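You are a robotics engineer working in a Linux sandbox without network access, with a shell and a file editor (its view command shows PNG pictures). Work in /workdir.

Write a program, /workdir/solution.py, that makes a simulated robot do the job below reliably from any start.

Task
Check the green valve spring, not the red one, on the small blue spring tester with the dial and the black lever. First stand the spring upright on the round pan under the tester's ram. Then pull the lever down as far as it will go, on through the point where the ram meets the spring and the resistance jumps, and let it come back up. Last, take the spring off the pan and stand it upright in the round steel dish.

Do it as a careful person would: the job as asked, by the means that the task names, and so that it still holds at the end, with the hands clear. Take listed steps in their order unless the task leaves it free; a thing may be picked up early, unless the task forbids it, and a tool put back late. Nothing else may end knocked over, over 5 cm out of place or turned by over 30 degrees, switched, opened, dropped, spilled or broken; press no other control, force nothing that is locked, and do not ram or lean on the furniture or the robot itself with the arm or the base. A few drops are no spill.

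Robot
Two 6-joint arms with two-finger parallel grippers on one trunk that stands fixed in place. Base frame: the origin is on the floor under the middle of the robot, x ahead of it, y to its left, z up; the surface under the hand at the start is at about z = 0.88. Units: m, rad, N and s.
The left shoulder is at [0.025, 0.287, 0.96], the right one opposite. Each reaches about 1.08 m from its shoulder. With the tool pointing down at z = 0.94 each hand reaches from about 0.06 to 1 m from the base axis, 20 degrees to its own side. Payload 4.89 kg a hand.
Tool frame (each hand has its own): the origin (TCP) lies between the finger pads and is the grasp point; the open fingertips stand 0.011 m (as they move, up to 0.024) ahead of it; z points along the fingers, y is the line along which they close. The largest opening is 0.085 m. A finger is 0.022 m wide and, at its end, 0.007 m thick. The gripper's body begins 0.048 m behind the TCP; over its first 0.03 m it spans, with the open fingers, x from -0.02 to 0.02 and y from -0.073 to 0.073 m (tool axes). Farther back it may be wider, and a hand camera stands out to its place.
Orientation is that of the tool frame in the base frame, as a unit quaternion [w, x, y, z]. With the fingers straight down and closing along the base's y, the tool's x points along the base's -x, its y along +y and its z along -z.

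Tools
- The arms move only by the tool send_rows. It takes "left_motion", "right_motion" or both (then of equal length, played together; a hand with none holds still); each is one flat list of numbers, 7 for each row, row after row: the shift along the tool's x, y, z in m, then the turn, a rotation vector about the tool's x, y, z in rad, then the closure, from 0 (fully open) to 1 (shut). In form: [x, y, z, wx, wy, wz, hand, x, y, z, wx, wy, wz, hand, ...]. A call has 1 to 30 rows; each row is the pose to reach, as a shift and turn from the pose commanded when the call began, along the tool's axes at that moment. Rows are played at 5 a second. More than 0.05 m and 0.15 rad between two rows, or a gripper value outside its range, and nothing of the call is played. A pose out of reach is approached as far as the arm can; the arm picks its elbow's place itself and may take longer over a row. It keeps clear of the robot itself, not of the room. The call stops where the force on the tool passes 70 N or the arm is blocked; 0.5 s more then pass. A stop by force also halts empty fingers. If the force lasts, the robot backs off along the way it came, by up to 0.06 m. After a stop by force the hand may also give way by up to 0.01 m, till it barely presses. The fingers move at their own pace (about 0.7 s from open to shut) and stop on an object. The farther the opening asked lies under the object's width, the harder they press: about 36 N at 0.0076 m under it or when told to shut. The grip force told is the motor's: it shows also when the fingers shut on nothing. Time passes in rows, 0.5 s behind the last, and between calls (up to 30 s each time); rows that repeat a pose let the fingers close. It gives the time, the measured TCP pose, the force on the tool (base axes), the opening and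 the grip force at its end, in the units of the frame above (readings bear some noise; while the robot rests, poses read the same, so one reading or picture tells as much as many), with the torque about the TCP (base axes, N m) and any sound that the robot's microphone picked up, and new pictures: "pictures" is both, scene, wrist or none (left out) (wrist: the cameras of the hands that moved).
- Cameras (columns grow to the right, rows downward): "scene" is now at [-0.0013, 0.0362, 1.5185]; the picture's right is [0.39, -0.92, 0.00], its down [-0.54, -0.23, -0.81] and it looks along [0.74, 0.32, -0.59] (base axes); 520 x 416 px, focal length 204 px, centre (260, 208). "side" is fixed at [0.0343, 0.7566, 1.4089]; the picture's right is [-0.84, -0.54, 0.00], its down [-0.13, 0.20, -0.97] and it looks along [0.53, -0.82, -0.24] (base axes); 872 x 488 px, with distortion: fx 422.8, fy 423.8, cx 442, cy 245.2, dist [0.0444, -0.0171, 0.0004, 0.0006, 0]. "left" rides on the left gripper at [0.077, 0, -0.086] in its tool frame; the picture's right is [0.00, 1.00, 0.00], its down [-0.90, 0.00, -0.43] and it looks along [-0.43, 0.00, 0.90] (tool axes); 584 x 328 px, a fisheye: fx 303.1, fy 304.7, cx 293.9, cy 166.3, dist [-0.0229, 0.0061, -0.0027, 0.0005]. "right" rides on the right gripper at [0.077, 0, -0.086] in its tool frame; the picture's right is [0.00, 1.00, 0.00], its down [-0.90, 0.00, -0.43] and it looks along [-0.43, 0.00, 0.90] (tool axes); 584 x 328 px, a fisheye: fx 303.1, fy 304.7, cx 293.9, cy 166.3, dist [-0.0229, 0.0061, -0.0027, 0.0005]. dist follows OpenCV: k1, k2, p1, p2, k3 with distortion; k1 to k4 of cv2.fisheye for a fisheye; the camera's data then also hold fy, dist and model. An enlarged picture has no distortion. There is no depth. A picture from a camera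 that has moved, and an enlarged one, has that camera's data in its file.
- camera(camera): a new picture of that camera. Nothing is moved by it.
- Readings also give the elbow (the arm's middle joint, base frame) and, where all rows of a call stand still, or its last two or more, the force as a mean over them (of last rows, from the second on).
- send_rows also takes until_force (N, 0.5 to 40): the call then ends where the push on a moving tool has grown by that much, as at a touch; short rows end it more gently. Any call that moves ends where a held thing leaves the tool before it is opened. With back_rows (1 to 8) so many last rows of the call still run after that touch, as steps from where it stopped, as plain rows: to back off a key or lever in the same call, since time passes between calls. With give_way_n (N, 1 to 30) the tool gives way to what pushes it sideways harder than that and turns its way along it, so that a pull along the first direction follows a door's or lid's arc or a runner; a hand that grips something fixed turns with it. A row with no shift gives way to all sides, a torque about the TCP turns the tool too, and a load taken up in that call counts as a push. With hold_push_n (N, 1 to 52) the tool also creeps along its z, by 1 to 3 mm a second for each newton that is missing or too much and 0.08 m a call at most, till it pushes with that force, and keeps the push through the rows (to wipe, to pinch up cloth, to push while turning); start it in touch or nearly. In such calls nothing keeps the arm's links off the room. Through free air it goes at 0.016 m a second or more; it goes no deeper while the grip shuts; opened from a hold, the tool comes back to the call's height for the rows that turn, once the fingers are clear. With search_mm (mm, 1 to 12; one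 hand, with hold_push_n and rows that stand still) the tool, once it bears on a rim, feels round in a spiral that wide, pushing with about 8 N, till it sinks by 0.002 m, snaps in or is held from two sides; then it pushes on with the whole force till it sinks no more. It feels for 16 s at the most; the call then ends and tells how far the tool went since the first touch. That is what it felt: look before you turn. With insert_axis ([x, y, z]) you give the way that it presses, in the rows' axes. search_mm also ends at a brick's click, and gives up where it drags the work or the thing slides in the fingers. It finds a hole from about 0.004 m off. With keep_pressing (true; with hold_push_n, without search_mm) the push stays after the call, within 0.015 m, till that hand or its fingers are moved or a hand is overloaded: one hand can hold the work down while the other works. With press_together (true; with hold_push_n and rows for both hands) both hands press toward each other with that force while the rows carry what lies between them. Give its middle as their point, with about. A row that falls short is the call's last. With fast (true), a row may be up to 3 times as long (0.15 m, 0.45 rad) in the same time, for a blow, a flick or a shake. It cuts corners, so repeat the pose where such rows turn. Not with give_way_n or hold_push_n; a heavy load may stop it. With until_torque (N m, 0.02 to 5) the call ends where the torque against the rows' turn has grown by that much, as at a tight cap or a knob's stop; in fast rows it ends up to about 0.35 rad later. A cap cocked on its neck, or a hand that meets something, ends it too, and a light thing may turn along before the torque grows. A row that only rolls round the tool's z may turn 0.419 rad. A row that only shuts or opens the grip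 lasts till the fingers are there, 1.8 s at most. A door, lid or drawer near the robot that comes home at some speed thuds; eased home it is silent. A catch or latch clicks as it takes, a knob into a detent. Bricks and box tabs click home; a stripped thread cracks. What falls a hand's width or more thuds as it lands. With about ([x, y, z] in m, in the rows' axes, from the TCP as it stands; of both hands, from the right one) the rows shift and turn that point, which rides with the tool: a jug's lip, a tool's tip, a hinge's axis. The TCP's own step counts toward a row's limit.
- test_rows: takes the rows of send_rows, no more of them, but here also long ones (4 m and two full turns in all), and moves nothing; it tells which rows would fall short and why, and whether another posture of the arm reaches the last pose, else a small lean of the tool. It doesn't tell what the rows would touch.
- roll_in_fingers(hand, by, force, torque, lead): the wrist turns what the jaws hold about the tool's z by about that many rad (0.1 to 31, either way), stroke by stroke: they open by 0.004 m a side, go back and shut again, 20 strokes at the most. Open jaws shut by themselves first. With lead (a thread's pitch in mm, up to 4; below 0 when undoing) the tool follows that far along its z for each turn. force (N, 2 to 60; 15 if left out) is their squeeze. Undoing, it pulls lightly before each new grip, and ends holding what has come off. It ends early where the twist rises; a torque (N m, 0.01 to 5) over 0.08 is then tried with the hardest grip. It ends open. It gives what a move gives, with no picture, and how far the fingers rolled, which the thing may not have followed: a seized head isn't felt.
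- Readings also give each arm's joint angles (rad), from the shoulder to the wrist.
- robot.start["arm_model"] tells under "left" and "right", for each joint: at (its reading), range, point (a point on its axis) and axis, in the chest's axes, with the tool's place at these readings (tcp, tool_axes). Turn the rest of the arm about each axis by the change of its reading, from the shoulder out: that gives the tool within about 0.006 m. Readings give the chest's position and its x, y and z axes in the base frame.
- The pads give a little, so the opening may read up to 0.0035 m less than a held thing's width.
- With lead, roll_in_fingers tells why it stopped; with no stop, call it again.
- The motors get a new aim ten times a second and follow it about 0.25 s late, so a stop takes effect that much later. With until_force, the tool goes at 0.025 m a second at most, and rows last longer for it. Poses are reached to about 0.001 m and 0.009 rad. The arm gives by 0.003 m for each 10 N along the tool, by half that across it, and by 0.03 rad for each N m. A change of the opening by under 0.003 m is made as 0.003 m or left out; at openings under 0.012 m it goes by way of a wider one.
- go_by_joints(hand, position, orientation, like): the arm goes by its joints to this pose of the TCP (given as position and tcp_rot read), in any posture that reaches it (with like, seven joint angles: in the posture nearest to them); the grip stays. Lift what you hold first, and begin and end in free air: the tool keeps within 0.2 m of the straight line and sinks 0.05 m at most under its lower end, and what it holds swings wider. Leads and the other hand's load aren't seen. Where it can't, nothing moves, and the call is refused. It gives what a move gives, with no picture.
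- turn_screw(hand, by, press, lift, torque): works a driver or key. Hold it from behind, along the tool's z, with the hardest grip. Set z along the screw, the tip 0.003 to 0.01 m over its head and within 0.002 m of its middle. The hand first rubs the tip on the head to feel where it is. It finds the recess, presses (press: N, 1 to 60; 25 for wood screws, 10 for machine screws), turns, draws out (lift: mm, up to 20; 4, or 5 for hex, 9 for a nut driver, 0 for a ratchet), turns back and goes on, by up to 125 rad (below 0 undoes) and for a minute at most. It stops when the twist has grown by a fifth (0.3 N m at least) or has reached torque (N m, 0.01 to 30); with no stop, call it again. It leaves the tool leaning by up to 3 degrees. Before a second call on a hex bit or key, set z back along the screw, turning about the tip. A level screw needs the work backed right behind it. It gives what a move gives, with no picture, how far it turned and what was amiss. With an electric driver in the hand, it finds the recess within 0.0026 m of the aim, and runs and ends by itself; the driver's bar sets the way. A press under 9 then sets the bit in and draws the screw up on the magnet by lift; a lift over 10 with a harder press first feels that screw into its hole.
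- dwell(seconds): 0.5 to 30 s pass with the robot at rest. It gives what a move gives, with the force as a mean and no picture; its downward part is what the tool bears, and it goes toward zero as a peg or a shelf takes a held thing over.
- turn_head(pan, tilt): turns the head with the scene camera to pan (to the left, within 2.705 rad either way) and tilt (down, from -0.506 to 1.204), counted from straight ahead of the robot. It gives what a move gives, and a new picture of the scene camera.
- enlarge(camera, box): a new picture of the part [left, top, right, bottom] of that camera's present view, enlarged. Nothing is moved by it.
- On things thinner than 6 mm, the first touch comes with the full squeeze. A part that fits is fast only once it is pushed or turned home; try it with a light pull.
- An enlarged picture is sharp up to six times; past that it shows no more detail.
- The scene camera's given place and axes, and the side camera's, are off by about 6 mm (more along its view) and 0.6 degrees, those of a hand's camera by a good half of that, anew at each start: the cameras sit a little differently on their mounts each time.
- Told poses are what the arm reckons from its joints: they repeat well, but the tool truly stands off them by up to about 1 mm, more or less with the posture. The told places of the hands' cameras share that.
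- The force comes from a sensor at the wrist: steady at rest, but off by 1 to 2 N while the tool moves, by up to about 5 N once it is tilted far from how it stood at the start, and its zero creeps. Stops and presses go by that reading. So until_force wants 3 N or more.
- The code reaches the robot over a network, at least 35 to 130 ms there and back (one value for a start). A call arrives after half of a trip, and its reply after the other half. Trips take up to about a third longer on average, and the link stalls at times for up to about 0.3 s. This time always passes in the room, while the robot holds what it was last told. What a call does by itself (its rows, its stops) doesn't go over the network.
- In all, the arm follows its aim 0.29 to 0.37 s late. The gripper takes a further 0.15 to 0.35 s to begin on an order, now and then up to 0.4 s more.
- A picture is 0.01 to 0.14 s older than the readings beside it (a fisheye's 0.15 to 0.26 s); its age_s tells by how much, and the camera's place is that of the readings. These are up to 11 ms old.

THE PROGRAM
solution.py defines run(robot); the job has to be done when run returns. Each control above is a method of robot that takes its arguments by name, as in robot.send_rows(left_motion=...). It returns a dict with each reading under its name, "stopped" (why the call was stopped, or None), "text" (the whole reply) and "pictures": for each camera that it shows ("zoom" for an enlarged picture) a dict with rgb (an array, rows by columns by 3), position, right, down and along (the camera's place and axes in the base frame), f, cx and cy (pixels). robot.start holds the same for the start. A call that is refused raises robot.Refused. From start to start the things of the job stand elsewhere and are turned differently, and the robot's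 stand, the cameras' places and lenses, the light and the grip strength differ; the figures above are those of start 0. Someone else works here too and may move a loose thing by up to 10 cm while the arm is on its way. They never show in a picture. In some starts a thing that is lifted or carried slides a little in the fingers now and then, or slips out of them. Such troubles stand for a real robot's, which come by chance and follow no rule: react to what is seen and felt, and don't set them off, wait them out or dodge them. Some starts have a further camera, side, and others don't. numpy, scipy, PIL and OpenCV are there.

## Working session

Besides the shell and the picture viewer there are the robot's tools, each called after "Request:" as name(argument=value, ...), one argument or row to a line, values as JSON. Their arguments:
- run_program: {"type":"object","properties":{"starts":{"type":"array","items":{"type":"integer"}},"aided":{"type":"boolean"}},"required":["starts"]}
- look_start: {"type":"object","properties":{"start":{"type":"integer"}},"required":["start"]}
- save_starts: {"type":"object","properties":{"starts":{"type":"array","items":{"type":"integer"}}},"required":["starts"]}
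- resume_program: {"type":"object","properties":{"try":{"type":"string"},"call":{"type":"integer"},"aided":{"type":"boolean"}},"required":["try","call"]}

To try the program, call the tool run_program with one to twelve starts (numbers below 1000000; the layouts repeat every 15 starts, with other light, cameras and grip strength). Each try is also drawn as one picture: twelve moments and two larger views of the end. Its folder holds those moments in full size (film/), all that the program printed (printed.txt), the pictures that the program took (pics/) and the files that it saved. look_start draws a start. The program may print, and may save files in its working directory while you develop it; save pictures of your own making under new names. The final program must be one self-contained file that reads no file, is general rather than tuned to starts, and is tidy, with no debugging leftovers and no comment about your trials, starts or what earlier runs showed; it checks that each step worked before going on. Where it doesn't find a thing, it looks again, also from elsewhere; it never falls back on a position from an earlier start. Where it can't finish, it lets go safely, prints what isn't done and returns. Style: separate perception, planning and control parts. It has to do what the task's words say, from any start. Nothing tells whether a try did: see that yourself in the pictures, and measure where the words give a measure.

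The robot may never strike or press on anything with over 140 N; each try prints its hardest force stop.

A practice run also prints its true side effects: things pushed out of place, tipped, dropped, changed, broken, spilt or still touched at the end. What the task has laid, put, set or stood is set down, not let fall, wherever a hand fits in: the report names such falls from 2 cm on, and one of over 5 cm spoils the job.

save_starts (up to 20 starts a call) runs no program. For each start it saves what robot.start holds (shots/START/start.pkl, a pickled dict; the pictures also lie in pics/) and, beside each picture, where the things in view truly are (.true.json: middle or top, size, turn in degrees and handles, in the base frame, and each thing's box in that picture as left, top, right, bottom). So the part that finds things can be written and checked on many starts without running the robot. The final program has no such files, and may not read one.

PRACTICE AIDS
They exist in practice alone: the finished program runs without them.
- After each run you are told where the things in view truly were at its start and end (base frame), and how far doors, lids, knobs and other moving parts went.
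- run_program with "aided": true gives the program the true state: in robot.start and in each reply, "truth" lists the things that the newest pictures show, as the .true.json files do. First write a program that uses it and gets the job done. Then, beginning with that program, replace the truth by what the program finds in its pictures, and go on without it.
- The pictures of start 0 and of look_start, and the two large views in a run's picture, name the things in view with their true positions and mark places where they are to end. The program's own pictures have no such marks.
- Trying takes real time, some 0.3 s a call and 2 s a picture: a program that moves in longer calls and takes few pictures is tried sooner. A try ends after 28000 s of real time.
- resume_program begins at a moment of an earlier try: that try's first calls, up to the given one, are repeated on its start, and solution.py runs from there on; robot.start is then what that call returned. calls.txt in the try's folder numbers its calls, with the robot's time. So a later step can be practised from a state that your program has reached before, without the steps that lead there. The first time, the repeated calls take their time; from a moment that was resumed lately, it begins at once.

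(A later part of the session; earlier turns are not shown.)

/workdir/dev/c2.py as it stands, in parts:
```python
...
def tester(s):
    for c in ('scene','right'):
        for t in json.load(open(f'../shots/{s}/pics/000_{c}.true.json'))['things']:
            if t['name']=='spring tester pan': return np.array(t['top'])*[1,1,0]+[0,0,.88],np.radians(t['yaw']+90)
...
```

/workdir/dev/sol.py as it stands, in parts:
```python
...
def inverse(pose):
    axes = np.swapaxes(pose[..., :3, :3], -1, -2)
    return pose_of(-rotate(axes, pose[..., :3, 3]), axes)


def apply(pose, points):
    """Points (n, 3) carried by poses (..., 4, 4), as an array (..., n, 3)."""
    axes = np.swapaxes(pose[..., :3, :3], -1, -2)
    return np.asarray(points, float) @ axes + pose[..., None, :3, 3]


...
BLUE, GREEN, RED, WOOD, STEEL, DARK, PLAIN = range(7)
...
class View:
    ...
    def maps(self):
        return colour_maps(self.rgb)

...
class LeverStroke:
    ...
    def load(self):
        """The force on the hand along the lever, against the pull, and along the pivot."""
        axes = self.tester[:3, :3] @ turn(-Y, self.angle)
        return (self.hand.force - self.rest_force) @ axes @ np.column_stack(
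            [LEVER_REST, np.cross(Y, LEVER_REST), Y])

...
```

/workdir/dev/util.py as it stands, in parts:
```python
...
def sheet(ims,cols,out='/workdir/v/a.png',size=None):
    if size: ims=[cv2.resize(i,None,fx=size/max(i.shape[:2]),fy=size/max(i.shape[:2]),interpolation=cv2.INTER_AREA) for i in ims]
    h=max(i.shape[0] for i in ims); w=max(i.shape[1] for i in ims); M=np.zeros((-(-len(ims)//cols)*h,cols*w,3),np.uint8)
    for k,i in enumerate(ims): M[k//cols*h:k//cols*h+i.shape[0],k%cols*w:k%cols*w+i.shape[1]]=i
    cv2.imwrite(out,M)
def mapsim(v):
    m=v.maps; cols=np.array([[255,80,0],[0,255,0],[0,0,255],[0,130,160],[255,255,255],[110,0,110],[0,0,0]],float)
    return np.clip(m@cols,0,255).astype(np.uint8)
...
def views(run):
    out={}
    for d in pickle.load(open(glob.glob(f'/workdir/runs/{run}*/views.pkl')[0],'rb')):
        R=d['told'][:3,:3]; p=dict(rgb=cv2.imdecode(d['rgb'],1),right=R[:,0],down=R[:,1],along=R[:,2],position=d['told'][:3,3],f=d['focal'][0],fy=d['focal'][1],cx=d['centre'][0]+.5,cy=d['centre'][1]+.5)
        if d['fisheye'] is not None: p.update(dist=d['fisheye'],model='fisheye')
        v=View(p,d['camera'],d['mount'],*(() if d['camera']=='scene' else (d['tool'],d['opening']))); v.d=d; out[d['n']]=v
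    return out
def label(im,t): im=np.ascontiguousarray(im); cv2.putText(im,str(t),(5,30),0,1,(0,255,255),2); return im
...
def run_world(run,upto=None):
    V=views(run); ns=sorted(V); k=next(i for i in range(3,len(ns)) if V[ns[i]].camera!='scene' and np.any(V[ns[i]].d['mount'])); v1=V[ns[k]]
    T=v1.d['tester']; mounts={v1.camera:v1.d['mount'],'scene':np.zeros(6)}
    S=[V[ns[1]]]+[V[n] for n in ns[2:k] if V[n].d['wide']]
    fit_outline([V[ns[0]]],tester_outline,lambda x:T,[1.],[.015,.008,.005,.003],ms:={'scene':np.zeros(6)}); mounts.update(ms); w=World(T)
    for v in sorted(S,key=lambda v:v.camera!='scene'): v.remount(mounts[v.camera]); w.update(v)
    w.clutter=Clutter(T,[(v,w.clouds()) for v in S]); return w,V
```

View /workdir/v/a.png

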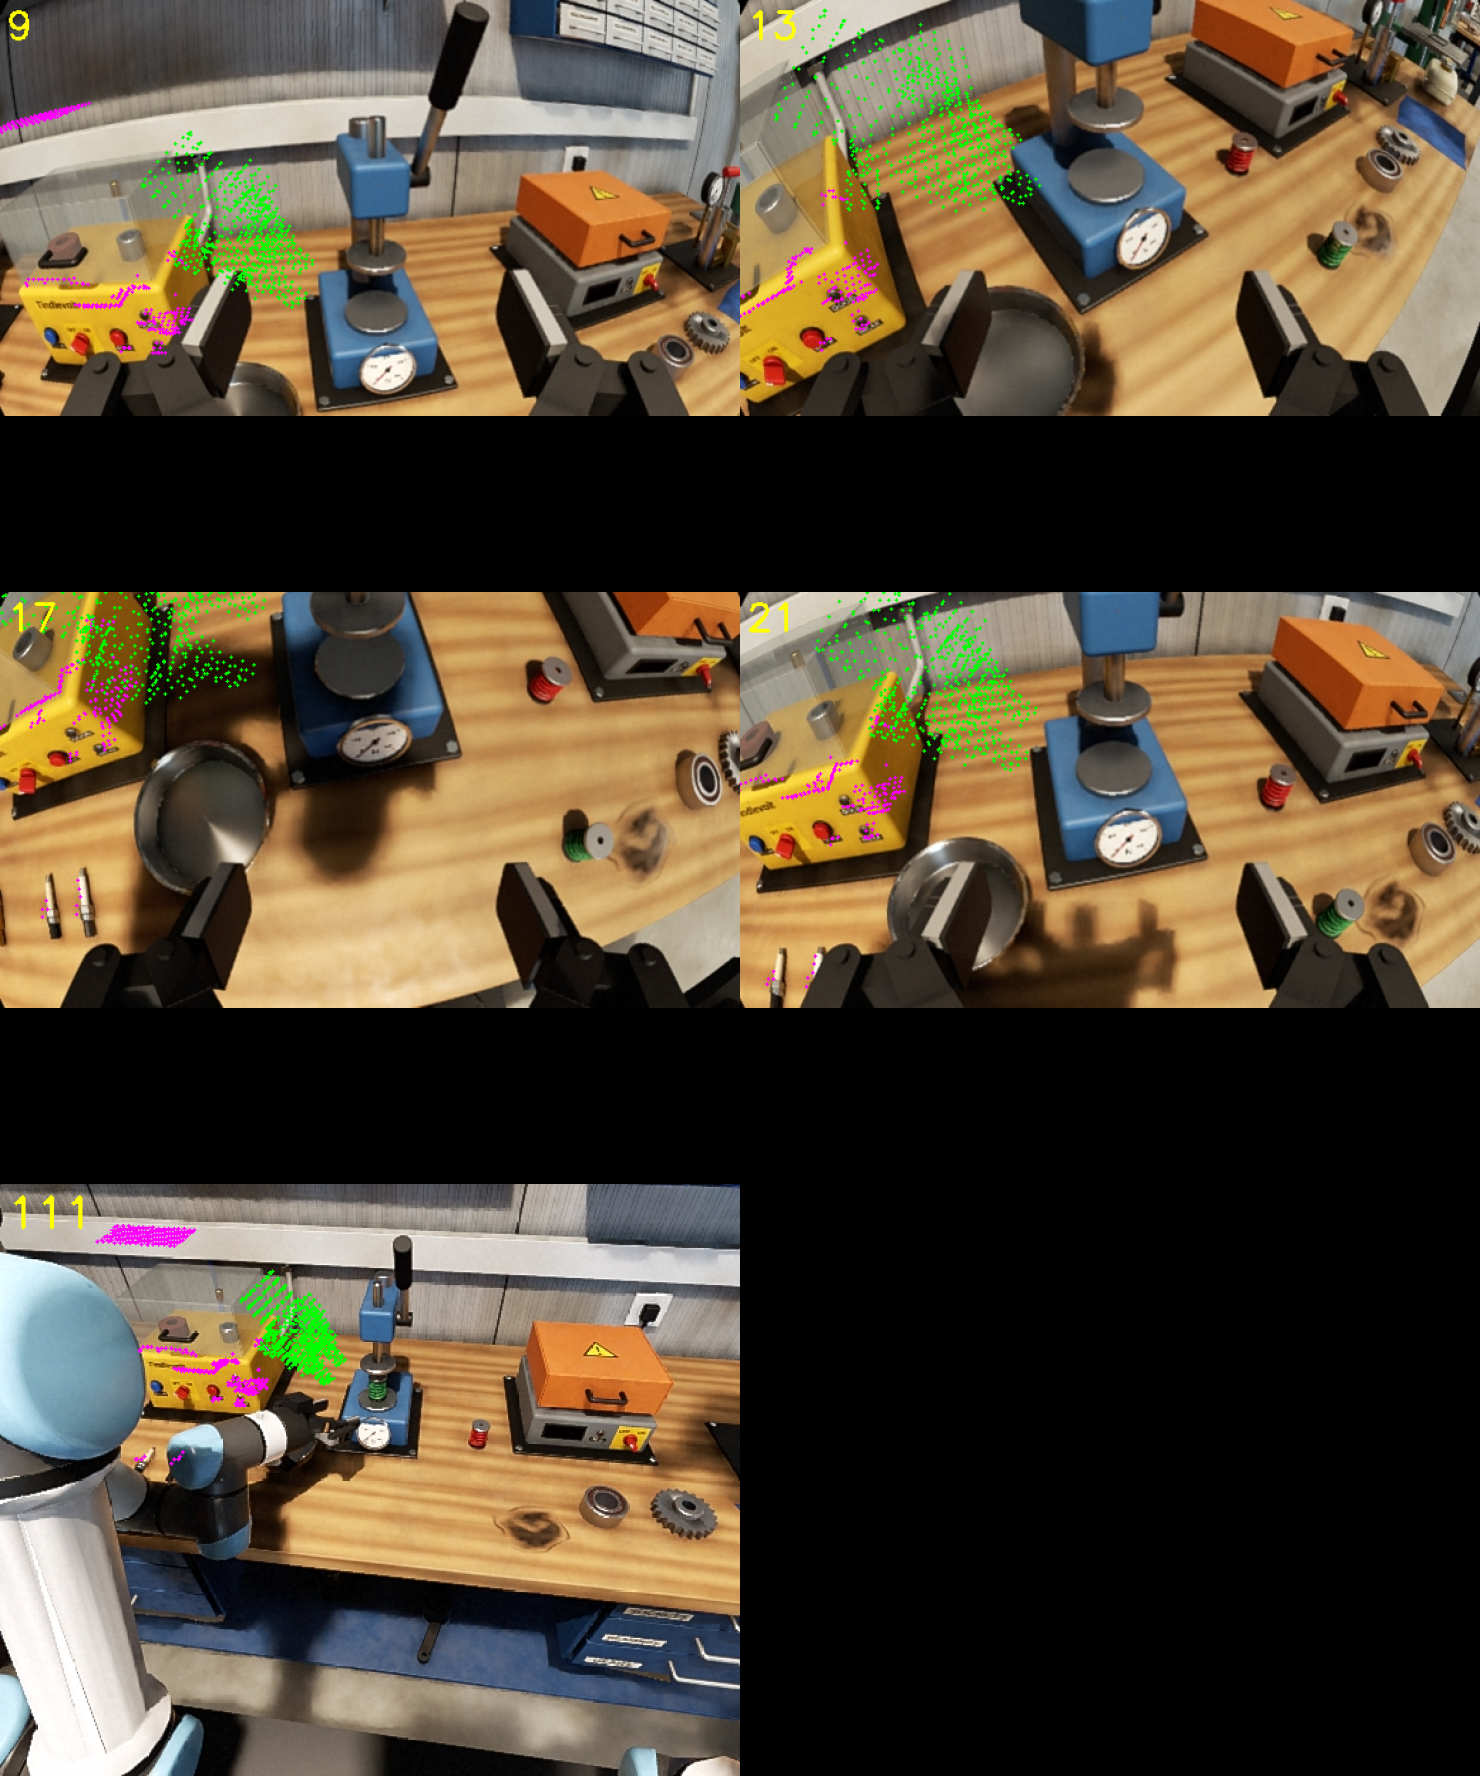

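```bash
cd /workdir; sed -n 1,200p src/c_perception.py
```

```text
# ======================================================================================
# Perception
# ======================================================================================

BLUE, GREEN, RED, WOOD, STEEL, DARK, PLAIN = range(7)
MOUNT_CENTRE = pose_of(inverse(HAND_CAMERA)[:3, 3])  # a mount's turn leaves the fingers in place
MOUNT_SPREAD = (np.repeat([0.0004, 0.005], 3), np.repeat([0.006, 0.009], 3))  # hand, head
WORK_AREA = np.arange(-0.42, 0.14, 0.008), np.arange(-0.56, 0.56, 0.008)  # tester's frame


def in_work_area(point):
    return all(ticks[0] < value < ticks[-1] for ticks, value in zip(WORK_AREA, point))


def colour_maps(rgb):
    """For every pixel, how much it looks like each of the colour classes (0 to 1)."""
    smooth = cv2.GaussianBlur(rgb.astype(np.float32), (0, 0), 0.8)
    red, green, blue = np.moveaxis(np.log(smooth + 6), -1, 0)
    light, warmth = (red + green) / 2, red - blue
    usual = np.interp(light, [2.4, 3.4, 4.4, 5.0, 5.3, 5.55], [0.7, 1.05, 0.9, 0.73, 0.55, 0.25])
    warm = (warmth > 0.5 * usual) & (warmth < 1.5 * usual) & (red > green) & (light > 3.5)
    cast = np.clip(np.median((warmth - usual)[warm]), -0.15, 0.15) if warm.any() else 0.0
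    woodiness = warmth / np.maximum(usual + cast, 0.15)
    maps = np.zeros(rgb.shape[:2] + (PLAIN + 1,), np.float32)
    maps[..., BLUE] = ramp(-warmth, 0.2, 0.45) * ramp(blue - green, 0.0, 0.1)
    maps[..., GREEN] = (ramp(np.minimum(green - red, green - blue + 0.05), 0.08, 0.25)
                        * ramp(green, 2.5, 2.9))
    maps[..., RED] = ramp(red - green, 0.6, 0.85) * ramp(green - blue, 0.4, 0.25) * ramp(red, 3.2, 3.6)
    maps[..., WOOD] = (ramp(woodiness, 0.45, 0.65) * ramp(woodiness, 1.6, 1.35) * ramp(red, 2.8, 3.2)
                       * ramp(green - blue, 0.05, 0.15) * ramp(red - green, -0.05, -0.01))
    maps[..., DARK] = ramp(np.maximum(light, blue), 4.2, 3.6)
    maps[..., STEEL] = (ramp(woodiness, 0.65, 0.4) * ramp(light, 3.0, 3.6)
                        * (1 - maps[..., BLUE]) * (1 - maps[..., GREEN]))
    return maps


class View:
    """One picture with its camera; the mount is a correction of the camera's told pose."""

    def __init__(self, picture, camera, mount=np.zeros(6), tool=None, opening=None):
        self.camera, self.tool, self.opening = camera, tool, opening
        self.rgb = np.asarray(picture["rgb"])
        self.size = np.array(self.rgb.shape[1::-1])
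        axes = np.column_stack([picture["right"], picture["down"], picture["along"]])
        self.told = pose_of(picture["position"], Rotation.from_matrix(axes).as_matrix())
        self.focal = np.array([picture["f"], picture.get("fy", picture["f"])], float)
        self.centre = np.array([picture["cx"], picture["cy"]], float) - 0.5
        self.fisheye = picture["dist"] if picture.get("model") == "fisheye" else None
        self.remount(mount)

    def remount(self, mount):
        self.pose = self.told @ MOUNT_CENTRE @ nudge(mount) @ inverse(MOUNT_CENTRE)
        self.eye = self.pose[:3, 3]

    def _bend(self, angle):
        return 1 + sum(k * angle ** (2 * n + 2) for n, k in enumerate(self.fisheye))

    def project(self, points):
        local = (points - self.eye) @ self.pose[:3, :3]
        flat = local[..., :2] / np.maximum(local[..., 2:], 1e-4)
        if self.fisheye is not None:
            radius = np.linalg.norm(flat, axis=-1, keepdims=True) + 1e-9
            angle = np.arctan(radius)
            flat = flat * angle * self._bend(angle) / radius
        return flat * self.focal + self.centre

    def rays(self, pixels):
        flat = (pixels - self.centre) / self.focal
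        if self.fisheye is not None:
            angle = bent = np.linalg.norm(flat, axis=-1, keepdims=True) + 1e-9
            for _ in range(6):
                angle = bent / self._bend(angle)
            flat = flat * np.tan(angle) / bent
        local = np.concatenate([flat, np.ones_like(flat[..., :1])], -1)
        return unit(local) @ self.pose[:3, :3].T

    def at_height(self, pixels, height):
        rays = self.rays(pixels)
        return self.eye + rays * (height - self.eye[2]) / np.minimum(rays[..., 2:], -1e-6)

    def pixels_per_metre(self, point):
        return self.focal[0] / max((point - self.eye) @ self.pose[:3, 2], 0.02)

    def sample(self, image, pixels):
        """Values of an image between its pixels; zero outside of it."""
        where = np.moveaxis(pixels[..., ::-1], -1, 0)
        planes = np.moveaxis(np.atleast_3d(image), -1, 0)
        values = [ndimage.map_coordinates(plane, where, order=1) for plane in planes]
        return np.stack(values, -1) if image.ndim == 3 else values[0]

    def cover(self, clouds):
        """An image that is 1 where any of the convex clouds of points shows."""
        image = np.zeros(self.rgb.shape[:2], np.uint8)
        for cloud in clouds:
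            pixels = np.clip(self.project(cloud), -5000, 5000).astype(np.int32)
            cv2.fillConvexPoly(image, cv2.convexHull(pixels), 1)
        return image.astype(np.float32)

    @cached_property
    def free(self):
        """An image that is 1 where the camera's own hand is not in the way."""
        fingers = [] if self.tool is None else finger_boxes(self.opening)
        hidden = self.cover([apply(self.tool, box.skin(0.05)) for box in fingers])
        return 1 - cv2.dilate(hidden, np.ones((7, 7)))

    @cached_property
    def maps(self):
        return colour_maps(self.rgb)

    @cached_property
    def tone(self):
        return np.log(cv2.GaussianBlur(self.rgb.astype(np.float32), (0, 0), 1.0) + 25)


# ---- Fitting the outline of a model to the edges in pictures --------------------------

def outline_piece(points, tangents, outward, colour=PLAIN, inside=True):
    """Rows of point, tangent and outward direction, with the colour in- or outside."""
    points, tangents, outward = np.broadcast_arrays(points, tangents, outward)
    tags = np.tile([colour, 1 if inside else -1], (len(points), 1))
    return np.hstack([points, tangents, outward, tags])


def circle_outline(centre, axis, radius, count, **colour):
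    axes = axes_along(axis) @ turn(Z, np.arange(count) * 2 * np.pi / count)
    return outline_piece(centre + radius * axes[:, :, 0], axes[:, :, 1], axes[:, :, 0], **colour)


def end_outline(circle, outward, eye):
    """The arc of a rod's end circle that is part of the rod's silhouette."""
    sight = eye - circle[:, :3]
    return circle[(dot(circle[:, 6:9], sight) > 0) != (sight @ outward > 0)]


def grazing_normals(rod, eye):
    """The two surface normals of a rod along which it is seen edge-on."""
    axis = unit(rod.end - rod.start)
    toward = eye - rod.start - axis * ((eye - rod.start) @ axis)
    opening = np.arccos(min(rod.radius / np.linalg.norm(toward), 1))
    return turn(axis, [opening, -opening]) @ unit(toward)


def side_outline(rod, normal, count, **colour):
    points = np.linspace(rod.start, rod.end, count + 2)[1:-1] + rod.radius * normal
    return outline_piece(points, unit(rod.end - rod.start), normal, **colour)


def rod_outline(rod, eye, count, **colour):
    return np.vstack([side_outline(rod, n, count, **colour) for n in grazing_normals(rod, eye)])


def box_outline(box, fillet, eye, count, **colour):
    """The silhouette of a box with rounded edges."""
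    corners = np.array([box.low, box.high]) + [[fillet], [-fillet]]
    pieces = []
    for along, first, second in product(range(3), (0, 1), (0, 1)):
        others = [axis for axis in range(3) if axis != along]
        ends = corners.copy()
        ends[:, others] = corners[[first, second], others]
        edge = Rod(ends[0], ends[1], fillet)
        for normal in grazing_normals(edge, eye):
            if np.all(normal[others] * [2 * first - 1, 2 * second - 1] > 0):
                pieces.append(side_outline(edge, normal, count, **colour))
    return np.vstack(pieces)


def unhidden(outline, solids, eye):
    """The part of an outline that the solids do not hide from the eye."""
    sight = unit(eye - outline[:, :3])[:, None] * np.arange(0.003, 0.25, 0.004)[:, None]
    return outline[nearest(solids, outline[:, None, :3] + sight).min(1) > -0.0012]


def match_edges(view, pose, outline, reach):
    """Look across the outline for edges: points, normals, pixels found and their weights."""
    points = outline[:, :3]
    pixels = view.project(apply(pose, points))
    ahead, out = (view.project(apply(pose, points + 1e-4 * outline[:, i:i + 3])) - pixels
                  for i in (3, 6))
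    normals = unit(ahead[:, ::-1] * [1, -1])
    normals *= np.where(dot(normals, out) < 0, -1, 1)[:, None]
    shown = view.sample(view.free, pixels) > 0.5
    points, pixels, normals, tags = points[shown], pixels[shown], normals[shown], outline[shown, 9:]
    reach = int(np.clip(reach * view.pixels_per_metre(pose[:3, 3]), 2, 60))
    steps = np.arange(-reach - 3, reach + 4)
    probes = np.clip(pixels[:, None] + steps[:, None] * normals[:, None], 0, view.size - 1)
    tone = view.sample(view.tone, probes)
    contrast = np.linalg.norm(tone[:, 4:-2] - tone[:, 2:-4], axis=-1)
    rows, colours = np.arange(len(points)), tags[:, 0].astype(int)
    colour = view.sample(view.maps, probes)[rows, :, colours]
    expected = np.clip((colour[:, :-6] - colour[:, 6:]) * tags[:, 1:], 0, 1)
    contrast *= np.where(colours[:, None] == PLAIN, 1, expected)
    best = np.argmax(np.sqrt(contrast) * (1 - 0.5 * (steps[3:-3] / reach) ** 2), axis=1)
    around = np.clip(best[:, None] + np.arange(-1, 2), 0, 2 * reach)
    mass = contrast[rows[:, None], around] ** 2 + 1e-9
    offsets = dot(mass, around - reach) / mass.sum(1)
    weights = ramp(contrast[rows, best], 0.04, 0.16)
    return points, normals, pixels + offsets[:, None] * normals, weights


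def fit_outline(views, outline, place, spread, reaches, mounts=None):
```

```bash
cd /workdir/dev; cat > s3.py <<'E'
from util import *
ims=[]
for run,ns in (('014_start5',(9,13,17,21)),('014_start3',(13,21))):
    V=views(run)
    for n in ns:
        v=V[n]; ims+=[label(v.rgb[...,::-1],n),mapsim(v)]
sheet(ims,4,size=480)
E
python3 s3.py
```

```text
(no output)
```

View /workdir/v/a.png

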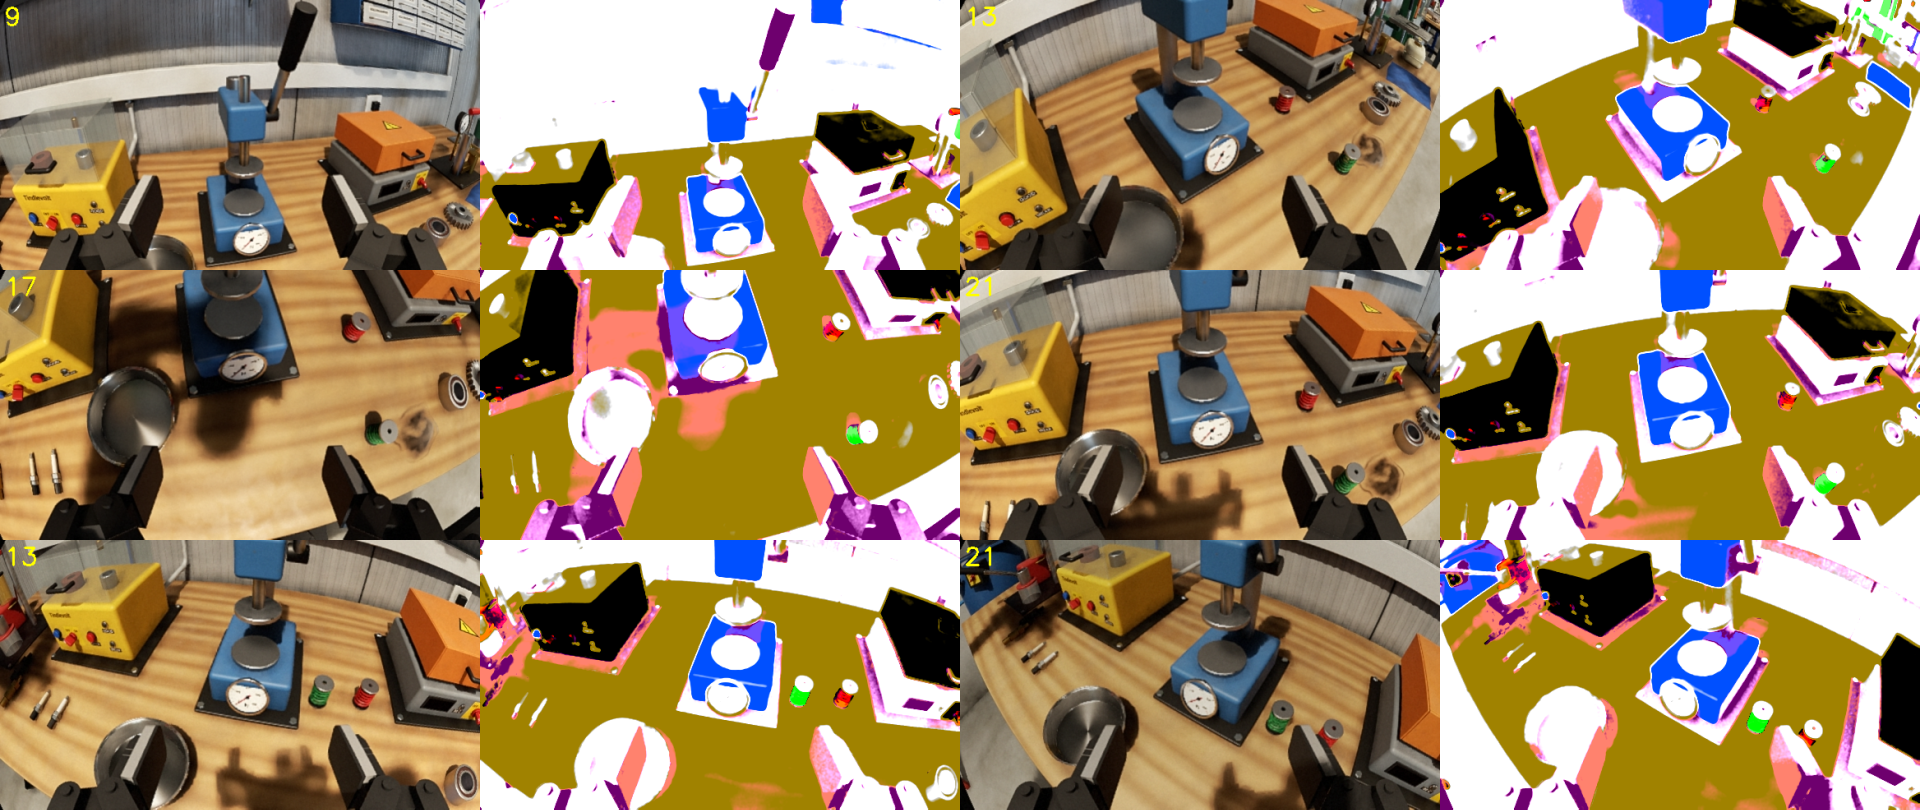

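```bash
cd /workdir/dev; cat > s4.py <<'E'
from util import *
ims=[]
for run,ns in (('014_start5',(9,13,10)),('014_start3',(13,21,10)),('014_start6',(13,10)),('014_start7',(13,10)),('014_start13',(13,10))):
    V=views(run)
    for n in ns:
        v=V[n] if n in V else V[n+1]
        r,g,b=np.moveaxis(np.log(cv2.GaussianBlur(v.rgb.astype(np.float32),(0,0),.8)+6),-1,0)
        w=v.maps[...,WOOD]>.5; ratio=(r-g)/np.maximum(r-b,.05); med=np.median(ratio[w])
        im=cv2.applyColorMap(np.clip((ratio-med)*500+128,0,255).astype(np.uint8),cv2.COLORMAP_JET)*w[...,None]
        ims+=[label(v.rgb[...,::-1],n),label(im.astype(np.uint8),'%.2f'%med)]
sheet(ims,4,size=440)
E
python3 s4.py
```

```text
(no output)
```

View /workdir/v/a.png

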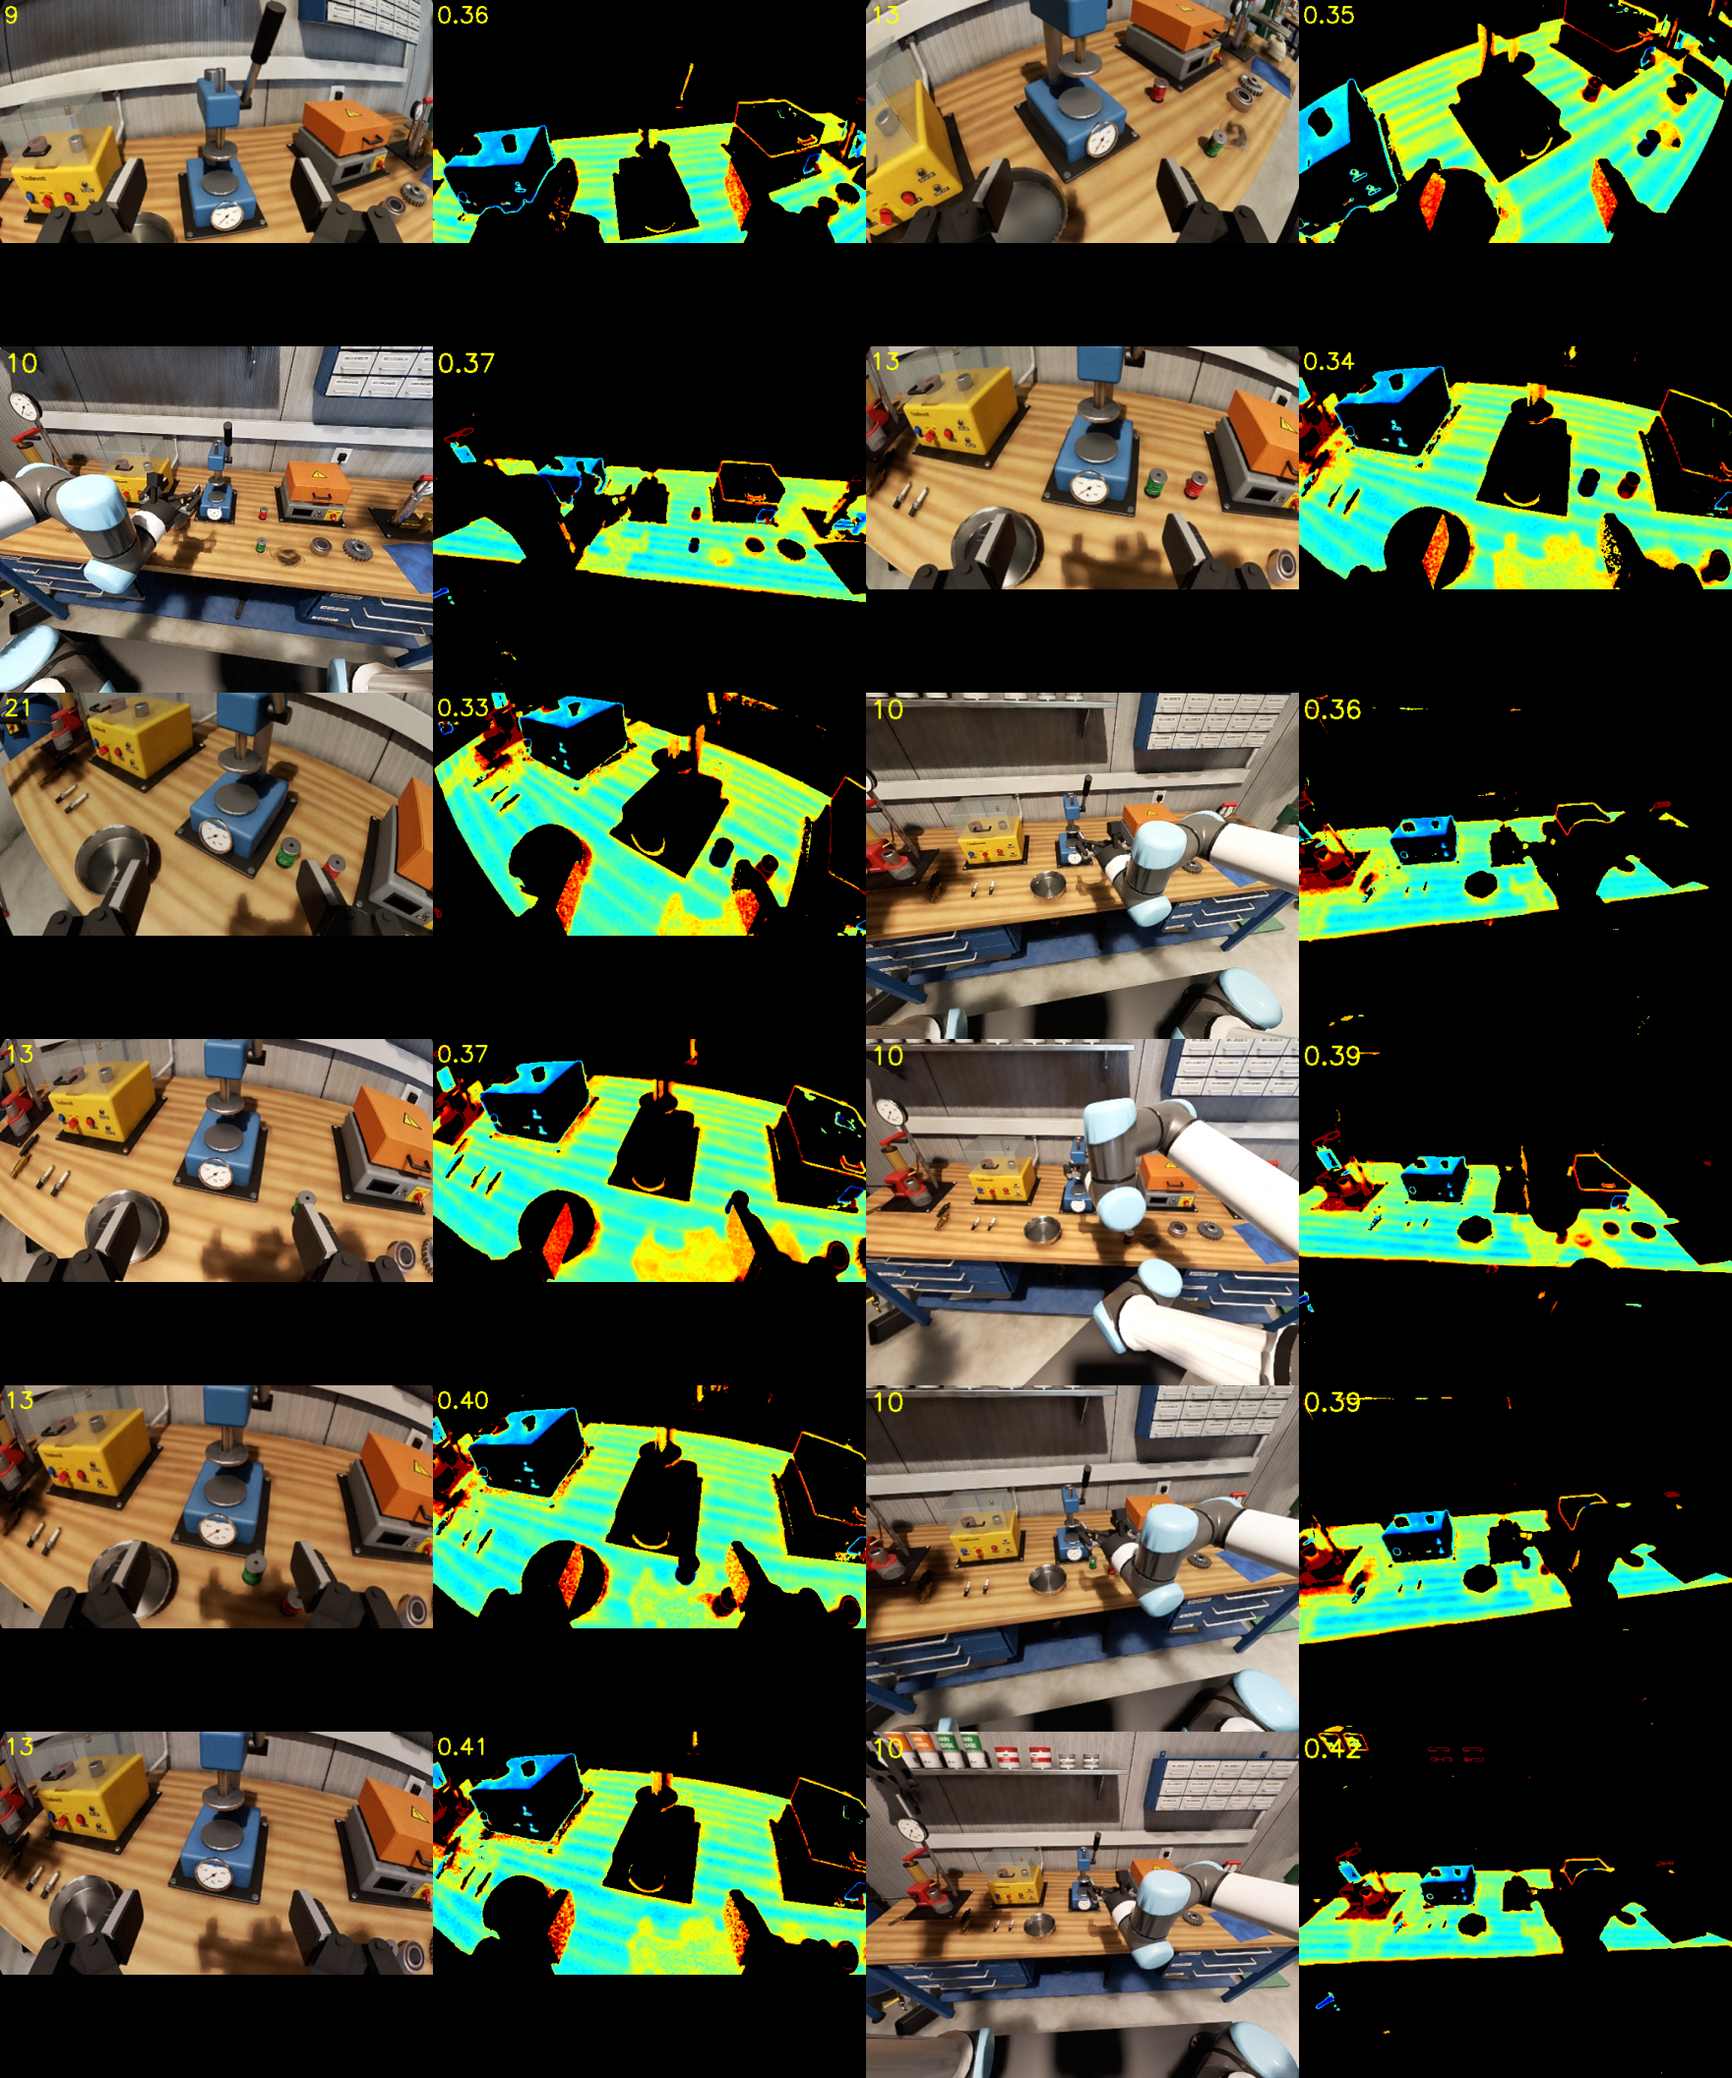

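```bash
cd /workdir/dev; cat > s5.py <<'E'
from util import *
def hmap(w):
    h=(w.clutter.gaps<0).sum(2); im=cv2.applyColorMap(np.clip(h*7,0,255).astype(np.uint8),cv2.COLORMAP_JET); im[h==0]=40
    im=cv2.resize(np.ascontiguousarray(im[::-1,::-1]),None,fx=5,fy=5,interpolation=cv2.INTER_NEAREST)
    def px(p): l=(apply(inverse(w.tester),[p])[0]-w.clutter.corner)/.01; return (int((h.shape[1]-.5-l[1])*5),int((h.shape[0]-.5-l[0])*5))
    cv2.circle(im,px(w.tester[:3,3]),15,(255,255,255),1)
    if w.dish is not None: cv2.circle(im,px(w.dish),38,(255,255,255),1)
    if w.green is not None: cv2.circle(im,px(w.green[:3,3]),8,(0,255,0),1)
    for r in w.reds: cv2.circle(im,px(r[:3,3]),8,(0,0,255),1)
    return im
if __name__=='__main__':
    ims=[]
    for run in sys.argv[1:]:
        w,V=run_world(run); ims.append(label(hmap(w),run))
    sheet(ims,2)
E
python3 s5.py 014_start3 014_start5 014_start6 014_start7 014_start13 011_start0 011_start1 011_start2; python3 - <<'E'
import json,glob
for s in (0,5):
    th={}
    for f in glob.glob(f'/workdir/shots/{s}/pics/*.true.json'):
        for t in json.load(open(f))['things']: th[t['name']]=t
    print(s,list(th))
E
```

```text
0 ['valve spring', 'spring tester pan', 'spring tester lever', 'parts dish']
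5 ['valve spring', 'spring tester pan', 'spring tester lever', 'parts dish']
```

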